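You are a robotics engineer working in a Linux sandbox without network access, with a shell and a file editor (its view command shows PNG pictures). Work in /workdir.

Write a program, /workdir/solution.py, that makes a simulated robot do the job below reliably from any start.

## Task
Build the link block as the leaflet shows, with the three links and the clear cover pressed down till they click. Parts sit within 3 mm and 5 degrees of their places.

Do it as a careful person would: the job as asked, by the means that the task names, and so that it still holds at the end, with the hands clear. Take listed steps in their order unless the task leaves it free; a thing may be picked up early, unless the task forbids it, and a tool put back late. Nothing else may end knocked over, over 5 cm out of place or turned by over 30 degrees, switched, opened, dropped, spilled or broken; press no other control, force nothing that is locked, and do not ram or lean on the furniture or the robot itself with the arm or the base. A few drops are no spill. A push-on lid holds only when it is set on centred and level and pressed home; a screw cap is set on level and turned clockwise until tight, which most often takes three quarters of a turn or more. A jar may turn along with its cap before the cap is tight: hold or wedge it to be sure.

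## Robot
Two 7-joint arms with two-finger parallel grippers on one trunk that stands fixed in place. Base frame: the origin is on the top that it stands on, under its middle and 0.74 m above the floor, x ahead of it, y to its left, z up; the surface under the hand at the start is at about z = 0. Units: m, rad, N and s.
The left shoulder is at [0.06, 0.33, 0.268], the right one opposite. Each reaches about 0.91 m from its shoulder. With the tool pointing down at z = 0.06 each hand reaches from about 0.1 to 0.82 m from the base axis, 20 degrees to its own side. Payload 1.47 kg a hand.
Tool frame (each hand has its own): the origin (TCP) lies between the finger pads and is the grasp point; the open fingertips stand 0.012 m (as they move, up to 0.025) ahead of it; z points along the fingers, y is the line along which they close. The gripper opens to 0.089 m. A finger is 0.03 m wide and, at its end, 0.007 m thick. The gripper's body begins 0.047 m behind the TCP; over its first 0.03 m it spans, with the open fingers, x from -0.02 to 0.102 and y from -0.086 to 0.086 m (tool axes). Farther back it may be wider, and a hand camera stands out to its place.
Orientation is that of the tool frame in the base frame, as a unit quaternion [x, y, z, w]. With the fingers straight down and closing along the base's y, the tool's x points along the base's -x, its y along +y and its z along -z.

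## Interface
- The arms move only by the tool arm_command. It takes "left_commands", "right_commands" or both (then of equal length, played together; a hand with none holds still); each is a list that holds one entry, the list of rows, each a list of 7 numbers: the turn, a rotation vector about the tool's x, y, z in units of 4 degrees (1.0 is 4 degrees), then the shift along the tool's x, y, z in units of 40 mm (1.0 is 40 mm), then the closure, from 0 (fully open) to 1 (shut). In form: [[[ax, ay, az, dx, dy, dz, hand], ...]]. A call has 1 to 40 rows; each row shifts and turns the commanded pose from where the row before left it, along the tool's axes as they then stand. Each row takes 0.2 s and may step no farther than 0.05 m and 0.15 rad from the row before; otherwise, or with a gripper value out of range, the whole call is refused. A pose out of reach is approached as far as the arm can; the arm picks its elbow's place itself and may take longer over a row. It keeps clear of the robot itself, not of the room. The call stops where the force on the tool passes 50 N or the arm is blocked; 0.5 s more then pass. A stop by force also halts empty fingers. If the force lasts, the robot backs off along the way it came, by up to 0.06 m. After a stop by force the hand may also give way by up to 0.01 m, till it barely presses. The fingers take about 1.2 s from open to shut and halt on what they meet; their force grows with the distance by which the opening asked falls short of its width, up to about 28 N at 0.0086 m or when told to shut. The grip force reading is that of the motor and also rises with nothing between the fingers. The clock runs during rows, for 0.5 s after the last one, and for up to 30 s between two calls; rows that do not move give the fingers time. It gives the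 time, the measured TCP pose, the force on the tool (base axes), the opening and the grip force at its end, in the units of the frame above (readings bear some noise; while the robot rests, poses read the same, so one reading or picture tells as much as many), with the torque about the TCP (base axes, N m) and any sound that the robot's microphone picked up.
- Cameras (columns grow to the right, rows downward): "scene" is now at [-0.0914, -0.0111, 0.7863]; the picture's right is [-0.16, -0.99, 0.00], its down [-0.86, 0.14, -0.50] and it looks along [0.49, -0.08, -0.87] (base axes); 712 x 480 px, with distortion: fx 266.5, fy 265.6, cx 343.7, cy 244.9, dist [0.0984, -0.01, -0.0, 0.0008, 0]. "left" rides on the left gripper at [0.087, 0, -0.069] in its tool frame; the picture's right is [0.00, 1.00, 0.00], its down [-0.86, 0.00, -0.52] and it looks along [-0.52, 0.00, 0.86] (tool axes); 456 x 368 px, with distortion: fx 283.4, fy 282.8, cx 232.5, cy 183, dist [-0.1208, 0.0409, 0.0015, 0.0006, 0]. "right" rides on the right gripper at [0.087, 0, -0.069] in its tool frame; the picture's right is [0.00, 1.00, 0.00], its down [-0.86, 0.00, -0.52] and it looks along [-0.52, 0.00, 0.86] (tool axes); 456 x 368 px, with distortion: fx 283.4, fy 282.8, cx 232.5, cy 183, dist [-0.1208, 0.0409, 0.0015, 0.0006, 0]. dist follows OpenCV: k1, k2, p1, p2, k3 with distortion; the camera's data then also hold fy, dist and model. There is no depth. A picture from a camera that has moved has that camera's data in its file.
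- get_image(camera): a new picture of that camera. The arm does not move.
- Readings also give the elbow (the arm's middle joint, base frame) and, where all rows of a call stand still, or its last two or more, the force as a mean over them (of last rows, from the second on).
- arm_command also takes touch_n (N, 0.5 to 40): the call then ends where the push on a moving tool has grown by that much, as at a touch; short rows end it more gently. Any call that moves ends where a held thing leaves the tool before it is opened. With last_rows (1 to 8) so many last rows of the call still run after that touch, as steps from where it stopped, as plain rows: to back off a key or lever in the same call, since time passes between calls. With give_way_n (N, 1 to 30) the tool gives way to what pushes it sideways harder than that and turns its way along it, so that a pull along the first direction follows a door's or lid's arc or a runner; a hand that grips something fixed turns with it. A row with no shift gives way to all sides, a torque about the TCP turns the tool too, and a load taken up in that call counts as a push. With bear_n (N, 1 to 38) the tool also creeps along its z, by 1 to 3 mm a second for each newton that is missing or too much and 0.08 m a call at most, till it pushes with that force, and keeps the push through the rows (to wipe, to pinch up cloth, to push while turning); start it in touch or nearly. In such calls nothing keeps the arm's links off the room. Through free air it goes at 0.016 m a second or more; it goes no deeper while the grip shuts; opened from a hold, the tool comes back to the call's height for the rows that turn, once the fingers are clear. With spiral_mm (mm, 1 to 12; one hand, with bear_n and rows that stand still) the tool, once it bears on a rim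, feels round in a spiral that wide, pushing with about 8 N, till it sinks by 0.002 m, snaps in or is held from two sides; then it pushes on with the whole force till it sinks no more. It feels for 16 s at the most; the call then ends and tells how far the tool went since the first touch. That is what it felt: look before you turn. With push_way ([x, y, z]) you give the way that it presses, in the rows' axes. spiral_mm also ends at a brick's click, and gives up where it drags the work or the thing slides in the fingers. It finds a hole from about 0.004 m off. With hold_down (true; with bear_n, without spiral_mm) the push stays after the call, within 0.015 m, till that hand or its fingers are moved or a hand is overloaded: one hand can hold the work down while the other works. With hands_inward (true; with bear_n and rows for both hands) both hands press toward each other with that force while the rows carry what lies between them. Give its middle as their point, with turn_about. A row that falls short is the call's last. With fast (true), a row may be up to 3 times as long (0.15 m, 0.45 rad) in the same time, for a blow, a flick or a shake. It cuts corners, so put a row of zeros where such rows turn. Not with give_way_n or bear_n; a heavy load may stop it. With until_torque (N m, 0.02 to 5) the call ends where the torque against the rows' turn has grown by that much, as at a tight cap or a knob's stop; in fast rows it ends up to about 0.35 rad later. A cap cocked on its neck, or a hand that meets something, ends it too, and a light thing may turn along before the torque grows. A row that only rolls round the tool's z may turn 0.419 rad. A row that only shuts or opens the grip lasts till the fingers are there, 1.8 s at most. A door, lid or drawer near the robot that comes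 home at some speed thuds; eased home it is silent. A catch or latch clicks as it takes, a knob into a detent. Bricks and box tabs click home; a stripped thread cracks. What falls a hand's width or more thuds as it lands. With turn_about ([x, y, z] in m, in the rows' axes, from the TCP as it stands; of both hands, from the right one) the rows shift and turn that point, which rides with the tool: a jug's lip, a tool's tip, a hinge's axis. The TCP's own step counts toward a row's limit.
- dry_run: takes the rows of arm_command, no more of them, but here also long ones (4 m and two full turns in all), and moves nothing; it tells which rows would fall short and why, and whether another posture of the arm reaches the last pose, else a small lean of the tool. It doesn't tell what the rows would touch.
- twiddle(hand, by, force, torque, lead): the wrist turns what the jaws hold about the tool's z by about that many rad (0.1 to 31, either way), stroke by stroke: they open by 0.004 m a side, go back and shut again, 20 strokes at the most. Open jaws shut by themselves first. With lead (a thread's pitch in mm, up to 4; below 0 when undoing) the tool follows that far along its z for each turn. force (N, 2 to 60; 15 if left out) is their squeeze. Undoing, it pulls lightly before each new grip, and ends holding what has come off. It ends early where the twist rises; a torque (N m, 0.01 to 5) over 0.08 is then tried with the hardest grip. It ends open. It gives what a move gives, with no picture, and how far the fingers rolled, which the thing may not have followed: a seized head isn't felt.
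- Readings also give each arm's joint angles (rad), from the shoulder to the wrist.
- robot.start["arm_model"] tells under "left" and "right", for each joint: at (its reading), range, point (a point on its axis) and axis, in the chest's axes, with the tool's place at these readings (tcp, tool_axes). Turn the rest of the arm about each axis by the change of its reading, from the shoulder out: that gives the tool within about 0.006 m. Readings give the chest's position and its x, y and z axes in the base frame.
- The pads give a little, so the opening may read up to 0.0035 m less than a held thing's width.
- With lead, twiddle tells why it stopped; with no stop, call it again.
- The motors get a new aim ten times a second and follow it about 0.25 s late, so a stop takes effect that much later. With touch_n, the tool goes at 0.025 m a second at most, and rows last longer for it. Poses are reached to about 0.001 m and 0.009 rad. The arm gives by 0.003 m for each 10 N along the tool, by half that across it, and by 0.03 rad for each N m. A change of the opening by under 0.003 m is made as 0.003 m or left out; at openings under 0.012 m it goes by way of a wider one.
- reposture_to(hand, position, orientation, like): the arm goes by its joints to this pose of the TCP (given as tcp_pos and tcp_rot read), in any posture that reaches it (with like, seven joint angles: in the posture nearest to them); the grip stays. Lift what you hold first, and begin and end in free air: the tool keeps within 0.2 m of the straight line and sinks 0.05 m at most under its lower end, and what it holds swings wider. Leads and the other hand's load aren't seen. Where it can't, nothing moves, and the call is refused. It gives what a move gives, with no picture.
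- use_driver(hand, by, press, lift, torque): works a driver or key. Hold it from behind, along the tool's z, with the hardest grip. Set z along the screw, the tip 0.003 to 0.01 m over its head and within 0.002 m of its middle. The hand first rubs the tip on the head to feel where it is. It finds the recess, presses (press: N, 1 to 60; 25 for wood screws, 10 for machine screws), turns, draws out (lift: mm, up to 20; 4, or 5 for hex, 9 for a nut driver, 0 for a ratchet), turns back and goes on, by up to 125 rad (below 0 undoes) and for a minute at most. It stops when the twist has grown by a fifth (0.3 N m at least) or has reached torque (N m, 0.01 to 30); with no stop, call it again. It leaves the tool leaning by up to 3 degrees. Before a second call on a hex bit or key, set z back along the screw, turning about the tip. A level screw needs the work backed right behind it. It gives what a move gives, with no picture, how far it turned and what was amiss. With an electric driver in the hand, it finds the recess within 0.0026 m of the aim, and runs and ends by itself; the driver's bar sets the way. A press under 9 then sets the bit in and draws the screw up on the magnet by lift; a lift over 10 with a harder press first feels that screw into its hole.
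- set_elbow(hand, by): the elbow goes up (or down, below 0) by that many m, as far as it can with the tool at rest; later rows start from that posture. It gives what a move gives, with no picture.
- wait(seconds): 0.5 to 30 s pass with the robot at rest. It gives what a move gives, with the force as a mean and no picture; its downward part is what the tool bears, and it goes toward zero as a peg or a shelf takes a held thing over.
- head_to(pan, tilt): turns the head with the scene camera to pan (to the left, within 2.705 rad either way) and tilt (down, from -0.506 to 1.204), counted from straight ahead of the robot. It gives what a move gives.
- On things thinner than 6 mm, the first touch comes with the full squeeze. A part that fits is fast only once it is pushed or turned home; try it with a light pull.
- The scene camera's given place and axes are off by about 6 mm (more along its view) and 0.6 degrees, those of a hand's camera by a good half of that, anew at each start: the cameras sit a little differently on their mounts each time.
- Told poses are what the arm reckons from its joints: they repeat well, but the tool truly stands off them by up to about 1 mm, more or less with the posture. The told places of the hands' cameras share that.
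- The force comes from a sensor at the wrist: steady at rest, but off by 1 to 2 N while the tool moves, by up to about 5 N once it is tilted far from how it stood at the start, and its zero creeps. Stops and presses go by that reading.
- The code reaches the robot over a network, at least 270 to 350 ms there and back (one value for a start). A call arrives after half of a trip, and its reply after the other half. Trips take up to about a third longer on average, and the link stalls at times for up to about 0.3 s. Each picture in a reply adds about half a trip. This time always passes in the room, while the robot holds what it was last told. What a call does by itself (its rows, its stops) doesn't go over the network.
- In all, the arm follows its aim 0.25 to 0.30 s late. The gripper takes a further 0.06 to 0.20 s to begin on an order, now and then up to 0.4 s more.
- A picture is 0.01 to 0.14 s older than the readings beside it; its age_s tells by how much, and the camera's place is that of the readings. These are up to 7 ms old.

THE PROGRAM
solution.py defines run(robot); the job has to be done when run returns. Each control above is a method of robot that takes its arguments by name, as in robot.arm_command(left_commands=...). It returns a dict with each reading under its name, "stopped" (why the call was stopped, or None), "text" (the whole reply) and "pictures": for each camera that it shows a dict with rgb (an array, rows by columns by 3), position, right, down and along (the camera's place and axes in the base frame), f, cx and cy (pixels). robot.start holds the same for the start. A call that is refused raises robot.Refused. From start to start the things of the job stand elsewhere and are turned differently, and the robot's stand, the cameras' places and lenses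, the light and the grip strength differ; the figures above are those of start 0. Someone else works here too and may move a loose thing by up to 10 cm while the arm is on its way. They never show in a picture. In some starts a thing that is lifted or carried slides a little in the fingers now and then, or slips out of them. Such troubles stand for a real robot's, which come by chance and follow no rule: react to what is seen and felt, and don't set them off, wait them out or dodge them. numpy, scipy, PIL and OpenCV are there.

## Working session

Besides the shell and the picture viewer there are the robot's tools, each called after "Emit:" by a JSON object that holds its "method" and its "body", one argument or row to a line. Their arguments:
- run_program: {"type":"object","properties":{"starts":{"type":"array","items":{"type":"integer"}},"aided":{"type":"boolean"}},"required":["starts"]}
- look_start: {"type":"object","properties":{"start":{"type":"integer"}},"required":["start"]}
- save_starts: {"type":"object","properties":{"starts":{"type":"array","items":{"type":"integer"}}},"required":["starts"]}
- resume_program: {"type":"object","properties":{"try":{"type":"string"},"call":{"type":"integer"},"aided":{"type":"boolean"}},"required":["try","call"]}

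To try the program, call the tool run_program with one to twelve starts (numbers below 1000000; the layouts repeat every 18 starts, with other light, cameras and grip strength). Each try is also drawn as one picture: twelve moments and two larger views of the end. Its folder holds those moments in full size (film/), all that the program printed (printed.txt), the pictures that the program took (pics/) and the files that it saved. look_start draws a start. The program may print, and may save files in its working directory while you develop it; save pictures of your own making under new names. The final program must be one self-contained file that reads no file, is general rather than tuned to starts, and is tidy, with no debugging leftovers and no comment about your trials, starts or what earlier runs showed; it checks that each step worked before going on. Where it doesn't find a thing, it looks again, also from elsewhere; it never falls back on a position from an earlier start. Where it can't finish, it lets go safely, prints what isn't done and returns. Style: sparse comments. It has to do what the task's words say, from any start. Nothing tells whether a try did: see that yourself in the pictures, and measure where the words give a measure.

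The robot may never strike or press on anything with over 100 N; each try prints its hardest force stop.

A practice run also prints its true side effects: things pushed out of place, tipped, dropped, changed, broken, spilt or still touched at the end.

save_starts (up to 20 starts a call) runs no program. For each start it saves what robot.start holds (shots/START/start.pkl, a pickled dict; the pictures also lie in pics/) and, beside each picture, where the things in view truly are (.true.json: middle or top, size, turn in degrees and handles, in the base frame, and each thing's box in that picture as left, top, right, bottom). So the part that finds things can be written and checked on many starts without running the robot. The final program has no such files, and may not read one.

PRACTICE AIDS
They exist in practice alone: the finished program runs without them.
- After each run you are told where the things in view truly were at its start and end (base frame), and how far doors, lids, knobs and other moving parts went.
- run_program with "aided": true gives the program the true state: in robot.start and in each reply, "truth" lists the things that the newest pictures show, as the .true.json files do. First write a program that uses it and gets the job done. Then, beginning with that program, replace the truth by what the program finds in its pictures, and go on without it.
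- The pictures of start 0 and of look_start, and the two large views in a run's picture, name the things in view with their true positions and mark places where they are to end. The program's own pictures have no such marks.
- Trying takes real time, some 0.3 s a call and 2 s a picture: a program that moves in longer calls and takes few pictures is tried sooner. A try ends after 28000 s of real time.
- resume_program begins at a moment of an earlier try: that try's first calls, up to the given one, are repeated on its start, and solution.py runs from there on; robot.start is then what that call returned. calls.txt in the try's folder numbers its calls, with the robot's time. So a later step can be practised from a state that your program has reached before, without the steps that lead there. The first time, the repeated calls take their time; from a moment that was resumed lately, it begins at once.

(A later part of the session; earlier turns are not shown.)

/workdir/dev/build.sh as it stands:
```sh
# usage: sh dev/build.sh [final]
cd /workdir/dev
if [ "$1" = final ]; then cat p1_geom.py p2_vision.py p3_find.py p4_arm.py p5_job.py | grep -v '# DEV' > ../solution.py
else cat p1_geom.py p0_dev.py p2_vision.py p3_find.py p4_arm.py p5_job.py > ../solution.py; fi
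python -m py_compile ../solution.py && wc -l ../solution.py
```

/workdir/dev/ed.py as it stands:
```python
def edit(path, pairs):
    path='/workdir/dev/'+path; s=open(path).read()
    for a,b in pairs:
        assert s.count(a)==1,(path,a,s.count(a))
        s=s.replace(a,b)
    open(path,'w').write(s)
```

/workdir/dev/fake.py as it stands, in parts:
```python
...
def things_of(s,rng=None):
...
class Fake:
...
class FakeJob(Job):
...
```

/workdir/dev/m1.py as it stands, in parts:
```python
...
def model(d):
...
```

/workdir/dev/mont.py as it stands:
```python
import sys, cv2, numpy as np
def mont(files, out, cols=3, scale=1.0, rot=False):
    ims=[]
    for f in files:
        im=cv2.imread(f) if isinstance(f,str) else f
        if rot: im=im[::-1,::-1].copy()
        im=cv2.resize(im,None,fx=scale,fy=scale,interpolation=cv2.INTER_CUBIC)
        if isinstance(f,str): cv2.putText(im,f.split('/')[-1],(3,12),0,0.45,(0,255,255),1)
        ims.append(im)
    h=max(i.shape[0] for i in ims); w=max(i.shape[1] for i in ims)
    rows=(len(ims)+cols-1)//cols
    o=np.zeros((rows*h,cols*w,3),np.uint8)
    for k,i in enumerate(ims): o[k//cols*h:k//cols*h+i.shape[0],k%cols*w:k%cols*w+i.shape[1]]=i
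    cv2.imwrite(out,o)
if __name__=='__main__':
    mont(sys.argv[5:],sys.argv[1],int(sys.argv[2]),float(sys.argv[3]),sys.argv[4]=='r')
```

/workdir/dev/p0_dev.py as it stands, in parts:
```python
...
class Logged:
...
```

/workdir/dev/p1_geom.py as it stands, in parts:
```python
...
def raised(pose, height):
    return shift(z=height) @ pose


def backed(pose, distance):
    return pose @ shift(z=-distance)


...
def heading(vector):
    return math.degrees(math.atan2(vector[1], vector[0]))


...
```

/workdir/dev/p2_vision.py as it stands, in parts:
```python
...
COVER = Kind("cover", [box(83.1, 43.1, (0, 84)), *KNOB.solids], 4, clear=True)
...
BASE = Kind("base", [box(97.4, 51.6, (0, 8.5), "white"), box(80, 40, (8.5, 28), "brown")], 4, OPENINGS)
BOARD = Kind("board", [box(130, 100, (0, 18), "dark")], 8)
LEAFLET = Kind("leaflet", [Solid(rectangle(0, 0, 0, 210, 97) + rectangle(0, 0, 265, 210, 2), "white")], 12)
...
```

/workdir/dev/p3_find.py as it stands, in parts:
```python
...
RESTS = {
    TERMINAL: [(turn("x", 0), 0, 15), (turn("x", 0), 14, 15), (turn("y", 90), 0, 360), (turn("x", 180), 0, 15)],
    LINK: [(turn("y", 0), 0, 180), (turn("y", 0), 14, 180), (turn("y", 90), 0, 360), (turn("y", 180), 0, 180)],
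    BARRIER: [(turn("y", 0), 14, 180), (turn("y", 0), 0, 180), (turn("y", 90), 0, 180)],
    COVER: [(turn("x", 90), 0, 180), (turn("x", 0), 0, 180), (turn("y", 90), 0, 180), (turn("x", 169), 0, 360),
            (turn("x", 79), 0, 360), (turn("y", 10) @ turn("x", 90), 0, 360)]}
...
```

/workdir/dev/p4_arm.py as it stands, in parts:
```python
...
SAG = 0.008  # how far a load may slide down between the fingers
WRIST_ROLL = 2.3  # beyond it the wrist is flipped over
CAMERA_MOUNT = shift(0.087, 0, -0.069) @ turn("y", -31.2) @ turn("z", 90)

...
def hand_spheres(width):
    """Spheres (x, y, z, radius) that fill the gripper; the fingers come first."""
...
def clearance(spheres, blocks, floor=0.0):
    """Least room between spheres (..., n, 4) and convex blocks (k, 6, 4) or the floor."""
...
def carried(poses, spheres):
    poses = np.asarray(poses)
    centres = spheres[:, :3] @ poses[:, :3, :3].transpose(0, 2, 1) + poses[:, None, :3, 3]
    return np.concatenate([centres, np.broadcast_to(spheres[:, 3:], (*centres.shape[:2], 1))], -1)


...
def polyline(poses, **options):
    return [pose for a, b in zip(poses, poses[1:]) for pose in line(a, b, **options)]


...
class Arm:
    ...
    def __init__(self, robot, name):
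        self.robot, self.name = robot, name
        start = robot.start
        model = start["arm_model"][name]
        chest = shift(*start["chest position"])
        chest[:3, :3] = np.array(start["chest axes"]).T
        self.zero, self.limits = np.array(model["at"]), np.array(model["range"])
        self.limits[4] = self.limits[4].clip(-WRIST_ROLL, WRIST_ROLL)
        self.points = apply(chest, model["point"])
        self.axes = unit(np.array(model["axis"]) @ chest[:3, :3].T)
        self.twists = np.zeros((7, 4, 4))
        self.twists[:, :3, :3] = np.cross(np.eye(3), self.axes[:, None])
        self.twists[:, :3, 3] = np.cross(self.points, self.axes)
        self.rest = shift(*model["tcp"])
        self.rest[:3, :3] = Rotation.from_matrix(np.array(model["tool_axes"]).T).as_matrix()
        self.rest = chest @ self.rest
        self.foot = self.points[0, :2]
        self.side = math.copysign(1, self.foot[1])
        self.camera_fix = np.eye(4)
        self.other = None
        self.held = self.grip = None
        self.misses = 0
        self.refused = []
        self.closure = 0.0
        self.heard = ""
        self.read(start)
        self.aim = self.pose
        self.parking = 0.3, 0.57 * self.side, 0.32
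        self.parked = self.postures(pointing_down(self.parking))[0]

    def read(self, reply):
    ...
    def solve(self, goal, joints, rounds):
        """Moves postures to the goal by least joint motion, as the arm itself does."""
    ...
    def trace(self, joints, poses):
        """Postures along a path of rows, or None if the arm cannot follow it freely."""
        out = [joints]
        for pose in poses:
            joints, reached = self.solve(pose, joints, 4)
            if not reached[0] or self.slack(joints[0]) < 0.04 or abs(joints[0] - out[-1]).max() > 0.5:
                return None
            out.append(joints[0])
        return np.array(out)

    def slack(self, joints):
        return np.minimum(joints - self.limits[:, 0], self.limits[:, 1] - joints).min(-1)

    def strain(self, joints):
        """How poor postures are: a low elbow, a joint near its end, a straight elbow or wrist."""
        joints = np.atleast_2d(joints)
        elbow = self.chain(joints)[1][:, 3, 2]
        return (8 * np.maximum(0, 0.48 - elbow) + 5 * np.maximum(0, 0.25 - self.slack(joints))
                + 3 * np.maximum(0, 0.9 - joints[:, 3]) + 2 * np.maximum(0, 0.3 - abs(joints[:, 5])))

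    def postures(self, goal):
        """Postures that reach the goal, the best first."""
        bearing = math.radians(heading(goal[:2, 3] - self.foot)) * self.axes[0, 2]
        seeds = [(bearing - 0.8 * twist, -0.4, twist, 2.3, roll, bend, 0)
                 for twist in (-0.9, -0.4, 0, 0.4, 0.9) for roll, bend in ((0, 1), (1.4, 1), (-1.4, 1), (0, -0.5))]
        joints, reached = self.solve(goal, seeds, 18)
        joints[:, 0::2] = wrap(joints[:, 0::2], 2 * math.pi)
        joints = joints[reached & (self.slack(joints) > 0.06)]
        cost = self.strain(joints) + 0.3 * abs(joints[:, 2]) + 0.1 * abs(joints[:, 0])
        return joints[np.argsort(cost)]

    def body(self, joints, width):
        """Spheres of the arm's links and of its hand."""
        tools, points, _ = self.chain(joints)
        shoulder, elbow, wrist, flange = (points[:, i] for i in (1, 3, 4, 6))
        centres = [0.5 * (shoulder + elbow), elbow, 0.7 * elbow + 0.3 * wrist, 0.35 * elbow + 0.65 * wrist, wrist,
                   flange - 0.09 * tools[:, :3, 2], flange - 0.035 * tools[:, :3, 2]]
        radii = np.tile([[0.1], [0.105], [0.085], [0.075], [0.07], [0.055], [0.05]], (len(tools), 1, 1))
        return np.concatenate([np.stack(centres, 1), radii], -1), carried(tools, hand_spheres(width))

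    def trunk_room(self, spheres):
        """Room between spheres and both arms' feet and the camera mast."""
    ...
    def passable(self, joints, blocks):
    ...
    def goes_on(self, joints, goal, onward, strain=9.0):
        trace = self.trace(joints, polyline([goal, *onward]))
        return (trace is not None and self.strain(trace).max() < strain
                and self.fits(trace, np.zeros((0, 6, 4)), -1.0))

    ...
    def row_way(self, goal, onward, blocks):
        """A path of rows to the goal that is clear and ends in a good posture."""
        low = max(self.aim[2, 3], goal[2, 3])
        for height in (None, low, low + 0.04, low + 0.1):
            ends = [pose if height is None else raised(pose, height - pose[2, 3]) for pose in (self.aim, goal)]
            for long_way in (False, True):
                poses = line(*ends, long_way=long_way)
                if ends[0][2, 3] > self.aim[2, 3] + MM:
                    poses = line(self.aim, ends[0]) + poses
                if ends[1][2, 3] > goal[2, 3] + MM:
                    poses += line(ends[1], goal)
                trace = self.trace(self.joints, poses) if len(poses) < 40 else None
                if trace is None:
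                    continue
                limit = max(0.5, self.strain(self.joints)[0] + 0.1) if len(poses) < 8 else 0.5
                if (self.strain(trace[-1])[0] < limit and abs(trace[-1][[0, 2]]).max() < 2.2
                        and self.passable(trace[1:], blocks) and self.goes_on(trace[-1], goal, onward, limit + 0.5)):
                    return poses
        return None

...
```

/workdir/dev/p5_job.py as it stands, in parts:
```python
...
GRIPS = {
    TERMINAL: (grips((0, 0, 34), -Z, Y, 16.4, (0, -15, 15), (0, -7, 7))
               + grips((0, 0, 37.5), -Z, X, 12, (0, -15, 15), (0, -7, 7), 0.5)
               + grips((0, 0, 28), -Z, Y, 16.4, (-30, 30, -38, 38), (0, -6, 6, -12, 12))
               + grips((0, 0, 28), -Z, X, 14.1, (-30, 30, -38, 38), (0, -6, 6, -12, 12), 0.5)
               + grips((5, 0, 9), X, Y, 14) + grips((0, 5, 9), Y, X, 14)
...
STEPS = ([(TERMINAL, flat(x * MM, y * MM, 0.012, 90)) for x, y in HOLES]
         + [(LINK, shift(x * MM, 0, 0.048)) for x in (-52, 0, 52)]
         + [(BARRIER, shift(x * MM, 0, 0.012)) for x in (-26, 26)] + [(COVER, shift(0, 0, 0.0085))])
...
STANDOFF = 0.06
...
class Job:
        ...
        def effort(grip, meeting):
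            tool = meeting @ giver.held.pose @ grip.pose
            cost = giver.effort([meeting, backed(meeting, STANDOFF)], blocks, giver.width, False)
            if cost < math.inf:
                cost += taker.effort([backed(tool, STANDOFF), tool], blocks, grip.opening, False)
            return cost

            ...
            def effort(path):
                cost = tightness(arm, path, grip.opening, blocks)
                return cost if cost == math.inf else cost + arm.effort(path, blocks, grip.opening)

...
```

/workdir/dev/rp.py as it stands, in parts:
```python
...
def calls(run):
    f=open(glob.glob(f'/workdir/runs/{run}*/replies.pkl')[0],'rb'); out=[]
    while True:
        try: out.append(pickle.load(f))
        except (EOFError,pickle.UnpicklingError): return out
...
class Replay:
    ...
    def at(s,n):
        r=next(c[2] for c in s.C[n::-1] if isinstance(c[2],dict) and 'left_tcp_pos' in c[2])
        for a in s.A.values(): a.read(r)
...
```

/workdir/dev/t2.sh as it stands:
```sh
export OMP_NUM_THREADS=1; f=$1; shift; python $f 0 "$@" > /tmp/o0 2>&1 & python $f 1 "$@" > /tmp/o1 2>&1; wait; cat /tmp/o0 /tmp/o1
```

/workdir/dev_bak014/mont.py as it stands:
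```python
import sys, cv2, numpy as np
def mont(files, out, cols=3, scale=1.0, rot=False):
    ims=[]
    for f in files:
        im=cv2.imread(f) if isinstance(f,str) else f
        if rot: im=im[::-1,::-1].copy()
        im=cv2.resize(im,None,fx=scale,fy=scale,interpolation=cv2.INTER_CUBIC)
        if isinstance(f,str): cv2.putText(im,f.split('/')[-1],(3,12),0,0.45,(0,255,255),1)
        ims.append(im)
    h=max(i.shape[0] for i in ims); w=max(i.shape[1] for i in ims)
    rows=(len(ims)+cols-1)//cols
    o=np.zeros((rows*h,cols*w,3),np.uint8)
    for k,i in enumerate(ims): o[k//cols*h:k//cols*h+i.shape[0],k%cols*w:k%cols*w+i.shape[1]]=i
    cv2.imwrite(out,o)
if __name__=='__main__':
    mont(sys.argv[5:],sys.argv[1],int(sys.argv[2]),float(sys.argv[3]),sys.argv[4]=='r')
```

```bash
cd /workdir; rm -rf dev_bak015; cp -r dev dev_bak015; cat > /tmp/e.py <<'E'
exec(open('/workdir/dev/ed.py').read())
edit('p4_arm.py',[
("WRIST_ROLL = 2.3  # beyond it the wrist is flipped over\n",
 "WORKING_RANGE = np.array([(-2.2, 2.2), (-2, 2), (-1.8, 1.8), (0, 3.2), (-2.3, 2.3), (0.1, 3), (-3.1, 3.1)])\n"),
("""        self.zero, self.limits = np.array(model["at"]), np.array(model["range"])
        self.limits[4] = self.limits[4].clip(-WRIST_ROLL, WRIST_ROLL)
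""","""        self.zero = np.array(model["at"])
        self.limits = np.clip(model["range"], WORKING_RANGE[:, :1], WORKING_RANGE[:, 1:])
"""),
("""        out = [joints]
        for pose in poses:
            joints, reached = self.solve(pose, joints, 4)
            if not reached[0] or self.slack(joints[0]) < 0.04 or""",
"""        out, least = [joints], min(0.04, self.slack(joints) - 0.01)
        for pose in poses:
            joints, reached = self.solve(pose, joints, 4)
            if not reached[0] or self.slack(joints[0]) < least or"""),
("2 * np.maximum(0, 0.3 - abs(joints[:, 5])))","3 * np.maximum(0, 0.5 - joints[:, 5]))"),
("((0, 1), (1.4, 1), (-1.4, 1), (0, -0.5))","((0, 1), (1.4, 1), (-1.4, 1))"),
("[[0.1], [0.105]","[[0.14], [0.105]"),
("""                if (self.strain(trace[-1])[0] < limit and abs(trace[-1][[0, 2]]).max() < 2.2
                        and self.passable(trace[1:], blocks) and self.goes_on(trace[-1], goal, onward, limit + 0.5)):""",
"""                if (self.strain(trace[-1])[0] < limit and self.passable(trace[1:], blocks)
                        and self.goes_on(trace[-1], goal, onward, limit + 0.5)):"""),
])
E
python /tmp/e.py; sh dev/build.sh; cat > dev/t_k.py <<'E'
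exec(open('/workdir/dev/rp.py').read().split("if __name__")[0])
np.set_printoptions(precision=0)
R=Replay('015_start67')
for n in (116,121,124):
    R.at(n); a=R.A['left']; l=a.body(a.joints,a.width)[0][0]; t=a.other.body(a.other.joints,a.other.width)[0][0]
    D=np.linalg.norm(l[:,None,:3]-t[:,:3],axis=-1)-l[:,None,3]-t[:,3]; print(n,np.unravel_index(D.argmin(),D.shape),D.min()*1000)
E
python dev/t_k.py; sh dev/t2.sh dev/fake.py 2>&1 | cut -c1-250
```

```text
1665 ../solution.py
116 (np.int64(5), np.int64(0)) -2.5888659244199808
121 (np.int64(5), np.int64(0)) 6.796677370820597
124 (np.int64(5), np.int64(0)) 1.980178922770054
Not fitted: link, barrier, barrier, cover
0 cpu 6 sim 491 swings 9 tL:T16+ tL:T16+ tL:T16+ tL:T16+ tL:T16+/-15 tL:S14- tR:T16+ lL:T14+ lL:S62+ lR:T14+ lL:S44+/30 lL:S62-/-15 lL:S62-/-15 lL:S62-/-15 lL:S62-/-15 lL:S62-/-15 lL:S62-/-15 lL:S62-/-15 lL:S62-/-15 lL:S62-/-15 lL:S62-/-15 lL:S62-/-1
cover: no cover is seen that can be taken
cover: no cover is seen that can be taken
cover: no cover is seen that can be taken
cover: no cover is seen that can be taken
cover: no cover is seen that can be taken
cover: no cover is seen that can be taken
cover: no cover is seen that can be taken
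cover: no cover is seen that can be taken
Not fitted: cover
2 cpu 6 sim 336 swings 1 tL:T16- tL:T16+ tL:T16-/-30 tL:T16-/-30 tL:T16-/-30 tL:T14+/-30 lL:T14- lL:T14- lL:S62- lR:T14+/15 bR:T4-/15 bR:T4-/15 []
The link block is built.
4 cpu 7 sim 427 swings 5 tL:T16- tL:T16- tL:T16+/15 tL:T16+/15 tL:T16+/30 tL:T16-/38 lL:T14+ lL:S62+ lR:T14+ lL:S62- lR:T14+/-15 bR:T4+ bR:T4- cR:T27-/45 cR:T27+ []
The link block is built.
6 cpu 6 sim 425 swings 8 tL:T16+ tL:T16+/-15 tL:T16+/-30 tL:T16+/-38 tL:T16+/-38 tL:T14-/-30 lL:T14- lL:T14- lR:S62- lL:T14+/-15 bR:T4-/15 bR:T4-/15 cR:T27+/-45 cR:T27+ []
The link block is built.
8 cpu 6 sim 425 swings 5 tL:T16+ tL:T16+ tL:T16- tL:T16- tL:T16+ tL:T16+/15 lL:T14+ lL:S62+ lR:T14+ lL:S62+ lR:T14- bR:T4+ bR:T4- cR:T27+/-45 cR:T27+ []
The link block is built.
10 cpu 9 sim 458 swings 11 tL:T16- tL:T16+ tL:T16- tL:T16-/15 tL:T16-/30 tL:T16+/30 lL:T14+ lL:T14+/-15 lL:S44- lR:T14- bR:T4+ bR:T4- cR:B2+/35 cR:T27-/55 cR:T27+ []
The link block is built.
12 cpu 6 sim 339 swings 4 tL:T16+ tL:T16- tL:T16+/-15 tL:T16+/30 tL:T16+/-15 tL:T14+/-30 lL:T14- lL:T14- lL:T14+ bR:T4-/15 bR:T4-/15 cR:T27+ []
The link block is built.
14 cpu 7 sim 453 swings 5 tL:T16+ tL:T16+ tL:T16- tL:T16- tL:T16+ tL:T16-/-15 lL:T14+ lL:S62+/-30 lR:T14+ lL:S44-/15 lR:T14+ bR:T4+ bR:T4- cR:B2+/45 cR:T27-/45 cR:T27- []
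The link block is built.
16 cpu 7 sim 441 swings 9 tL:T16+ tL:T16- tL:T16+o-7 tL:T16+ tL:T16-o-7 tL:T12+/15 lL:T14- lL:S62-/-15 lL:S62+ lR:T14- lR:S62+/-15 lL:T14- bR:T4-/30 bR:T4+/-30 cR:T27+/-45 cR:T27- []
The link block is built.
1 cpu 7 sim 434 swings 13 tL:T16+ tL:T16+ tL:T16+ tL:T16- tL:T16-/-30 tL:T16-/38 lL:T14+ lL:S62+ lR:T14- lL:S44+ lR:T14+ bR:T4+ bR:T4+/-15 cR:T27-/45 cR:T27+ []
The link block is built.
3 cpu 8 sim 417 swings 6 tL:T16+ tL:T16+ tL:T16+ tL:T16+ tL:T16+/30 tL:T14-/38 lL:T14- lL:T14+ lL:S62+/-30 lR:T14+ bR:T4+/-15 bR:T4-/15 cR:B2-/35 cR:T27-/-45 cR:T27+ []
The link block is built.
5 cpu 7 sim 393 swings 9 tL:T16+ tL:T16+ tL:T16+ tL:T16+ tL:T16- tL:T16-/-30 lL:T14+ lL:T14+ lL:S62- lR:T14+/-15 bR:T4+ bR:T4- cR:T27-/55 cR:T27- []
The link block is built.
7 cpu 8 sim 494 swings 10 tL:T16+ tL:T16+ tL:T16+ tL:T16- tL:T16- tL:T16+/15 lL:T14+ lL:S62+ lR:T14+ lL:S62-/-30 lR:S62- lL:T14+/15 bR:T4- bR:T4- cL:T27+/-45 cL:T27+ []
The link block is built.
9 cpu 7 sim 405 swings 7 tL:T16+ tL:T16+ tL:T16+/15 tL:T16+/15 tL:T16+/30 tL:T16-/30 lL:T14+ lL:T14+ lL:B3-/-15 lR:T14+ bR:T4+/-15 cR:T27+/-45 bR:T4+/-15 cL:T27+ []
The link block is built.
11 cpu 7 sim 397 swings 9 tL:T16+ tL:T16-/-15 tL:T16-/-15 tL:T16+/-30 tL:T16+/-30 tL:T16+/-38o12 lL:T14+ lL:T14+/-15 lL:S62- lR:T14+/-15 bR:T4+/-30 bR:T4-/30 cR:T27+/-45 cR:T27+ []
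The link block is built.
13 cpu 8 sim 457 swings 12 tR:T16- tL:T16+ tL:T16+ tR:T16+ tL:T12+ tL:T12+ lL:T14- lL:T14+ lL:S44+ lR:T14+ bR:T4+ bR:T4-/15 cR:B2-/-35 cR:T27+/-55 cR:T27+ []
The link block is built.
15 cpu 6 sim 416 swings 9 tL:T16- tL:T16+ tL:T16- tL:T16+ tL:T16+o-7 tL:T16- lL:T14+ lR:S62- lL:T14+/15 lL:S44- lR:T14+ bR:T4- bR:T4- cR:T27+/-45 cR:T27- []
The link block is built.
17 cpu 8 sim 424 swings 7 tL:T16+ tL:T16+ tL:T16- tL:T16+ tL:T16-/-15 tL:T16+/-30 lR:T14+ lL:T14- lL:S62+ lR:T14+ bR:T4- bR:T4-/15 cR:B2-/-35 cR:T27+/-55 cR:T27+ []
```

```bash
cd /workdir; grep -v -E "grip w|above|touch|press" tmp/fake/notes0.txt | sed -n '11,19p' | cut -c1-150; cat > dev/t_b.py <<'E'
exec(open('/workdir/dev/fake.py').read().split("if __name__")[0])
def job(n):
    f=Fake(n); j=FakeJob(Logged(f)); j.fake=f; j.T=things_of(n); j.used=[]
    j.base=[t for t in j.T if t.kind is BASE][0]; j.furniture=[t for t in j.T if t.kind in(BOARD,LEAFLET)]; j.loose=[t for t in j.T if t.kind in RESTS]
    return j
def why(j,arm,part,lim=-8):
    blocks=j.blocks(part)
    for i,g in enumerate(GRIPS[part.kind]):
        tool=part.pose@g.pose; path=[backed(tool,STANDOFF),tool]
        if tool[2,2]>-0.4: continue
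        sp=carried([path[0],*polyline(path,step=0.015)],hand_spheres(g.opening))
        c,t=clearance(sp,blocks).min()*1000,arm.trunk_room(sp).min()*1000
        P=arm.postures(tool)
        if c>lim and t>lim: print(arm.name[0],g.tag,tool[:3,2].round(2).tolist(),'cam',round(heading(tool[:3,0])),'clear %.1f trunk %.1f'%(c,t),'effort %.2f'%arm.effort(path+[raised(tool,.045)],blocks,g.opening),len(P),P[:1].round(1).tolist())
if __name__=='__main__':
    j=job(2); j.loose=[t for t in j.loose if t.kind is COVER]; j.fitted=STEPS[:-1]
    print(j.loose[0].pose.round(2).tolist())
    for a in j.arms: why(j,a,j.loose[0])
E
python dev/t_b.py
```

```text
112/221 meeting cost 0.39 grip T14+ [360.   0. 300.] [0.0, -0.71, -0.71]
117/236   offered (0.0 0.0 0.0|0.0 0.0 0.0) 1
130/259 choose link left cost 7.42 grip S44+/30 [187. 313.   7.]
137/271 set down left [353.1 350.   30.1] [-0.5, 0.0, -0.87]
142/282 choose link left cost 4.73 grip S62-/-15 [330. 350.   7.]
148/295 set down left [323.1 350.   26.1] [-0.26, 0.0, -0.97]
152/301 choose link left cost 4.73 grip S62-/-15 [330. 350.   7.]
158/309 set down left [323.2 350.   26.2] [-0.26, 0.0, -0.97]
162/316 choose link left cost 4.73 grip S62-/-15 [330. 350.   7.]
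[[-0.07, 0.0, -1.0, 0.41], [-1.0, -0.0, 0.07, -0.2], [0.0, 1.0, 0.0, 0.06], [0.0, 0.0, 0.0, 1.0]]
l T27+/-45 [0.71, -0.05, -0.71] cam -4 clear 24.6 trunk 55.4 effort inf 10 [[1.3, 0.5, 0.1, 2.0, -1.2, 0.9, 2.2]]
l T27+/-55 [0.57, -0.04, -0.82] cam -4 clear 25.4 trunk 69.9 effort inf 12 [[1.2, 0.5, 0.1, 2.0, -1.0, 0.8, 2.0]]
l T27-/45 [0.71, -0.05, -0.71] cam 176 clear 21.5 trunk 55.4 effort inf 14 [[1.4, 0.5, 0.0, 2.0, -1.2, 0.8, -0.9]]
l T27-/55 [0.57, -0.04, -0.82] cam 176 clear 25.4 trunk 69.9 effort inf 14 [[1.3, 0.5, 0.0, 2.0, -1.0, 0.7, -1.2]]
r T27+/-45 [0.71, -0.05, -0.71] cam -4 clear 24.6 trunk 55.4 effort inf 0 []
r T27+/-55 [0.57, -0.04, -0.82] cam -4 clear 25.4 trunk 69.9 effort inf 0 []
r T27-/45 [0.71, -0.05, -0.71] cam 176 clear 21.5 trunk 55.4 effort inf 0 []
r T27-/55 [0.57, -0.04, -0.82] cam 176 clear 25.4 trunk 69.9 effort inf 0 []
```

```bash
cd /workdir; cat > dev/t_k.py <<'E'
exec(open('/workdir/dev/rp.py').read().split("if __name__")[0])
for run in sorted(glob.glob('/workdir/runs/01[45]*')):
    C=calls(run.split('/')[-1]); out=[]; last=None
    for i,(name,kw,r) in enumerate(C):
        if isinstance(r,dict) and name in('arm_command','reposture_to'):
            h=kw.get('hand') or ('left' if 'left_commands' in kw else 'right'); q=r[h+'_joint angles']
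            if q[5]<0.4 and (last is None or abs(q[5]-last)>0.15 or name[0]=='r'): out.append('%d%s(%.1f,%.2f)'%(i,name[0],q[4],q[5])); last=q[5]
    print(run[-2:],' '.join(out[:9]))
E
python dev/t_k.py
```

```text
36 216a(0.0,0.30)
39 199a(-0.6,0.33)
41 184a(0.0,0.39)
48 96a(0.5,0.24) 101a(0.6,0.05) 125r(-1.5,0.18) 128r(-2.8,-0.83) 131a(-2.8,-0.55) 133a(-2.8,-0.76) 136a(-2.8,-1.00) 138a(-2.9,-1.20) 140a(-2.9,-1.38)
55 133r(-1.3,0.35)
56 
58 
60 209a(0.3,0.39)
61 142a(0.0,0.35)
63 
64 287r(-1.1,-0.10) 288r(-2.1,-1.21) 512r(-0.9,0.02)
65 172a(0.0,0.38)
67 242a(-0.0,0.38) 452r(1.5,-0.13) 453r(2.1,-1.40)
68 165a(0.5,0.39)
```

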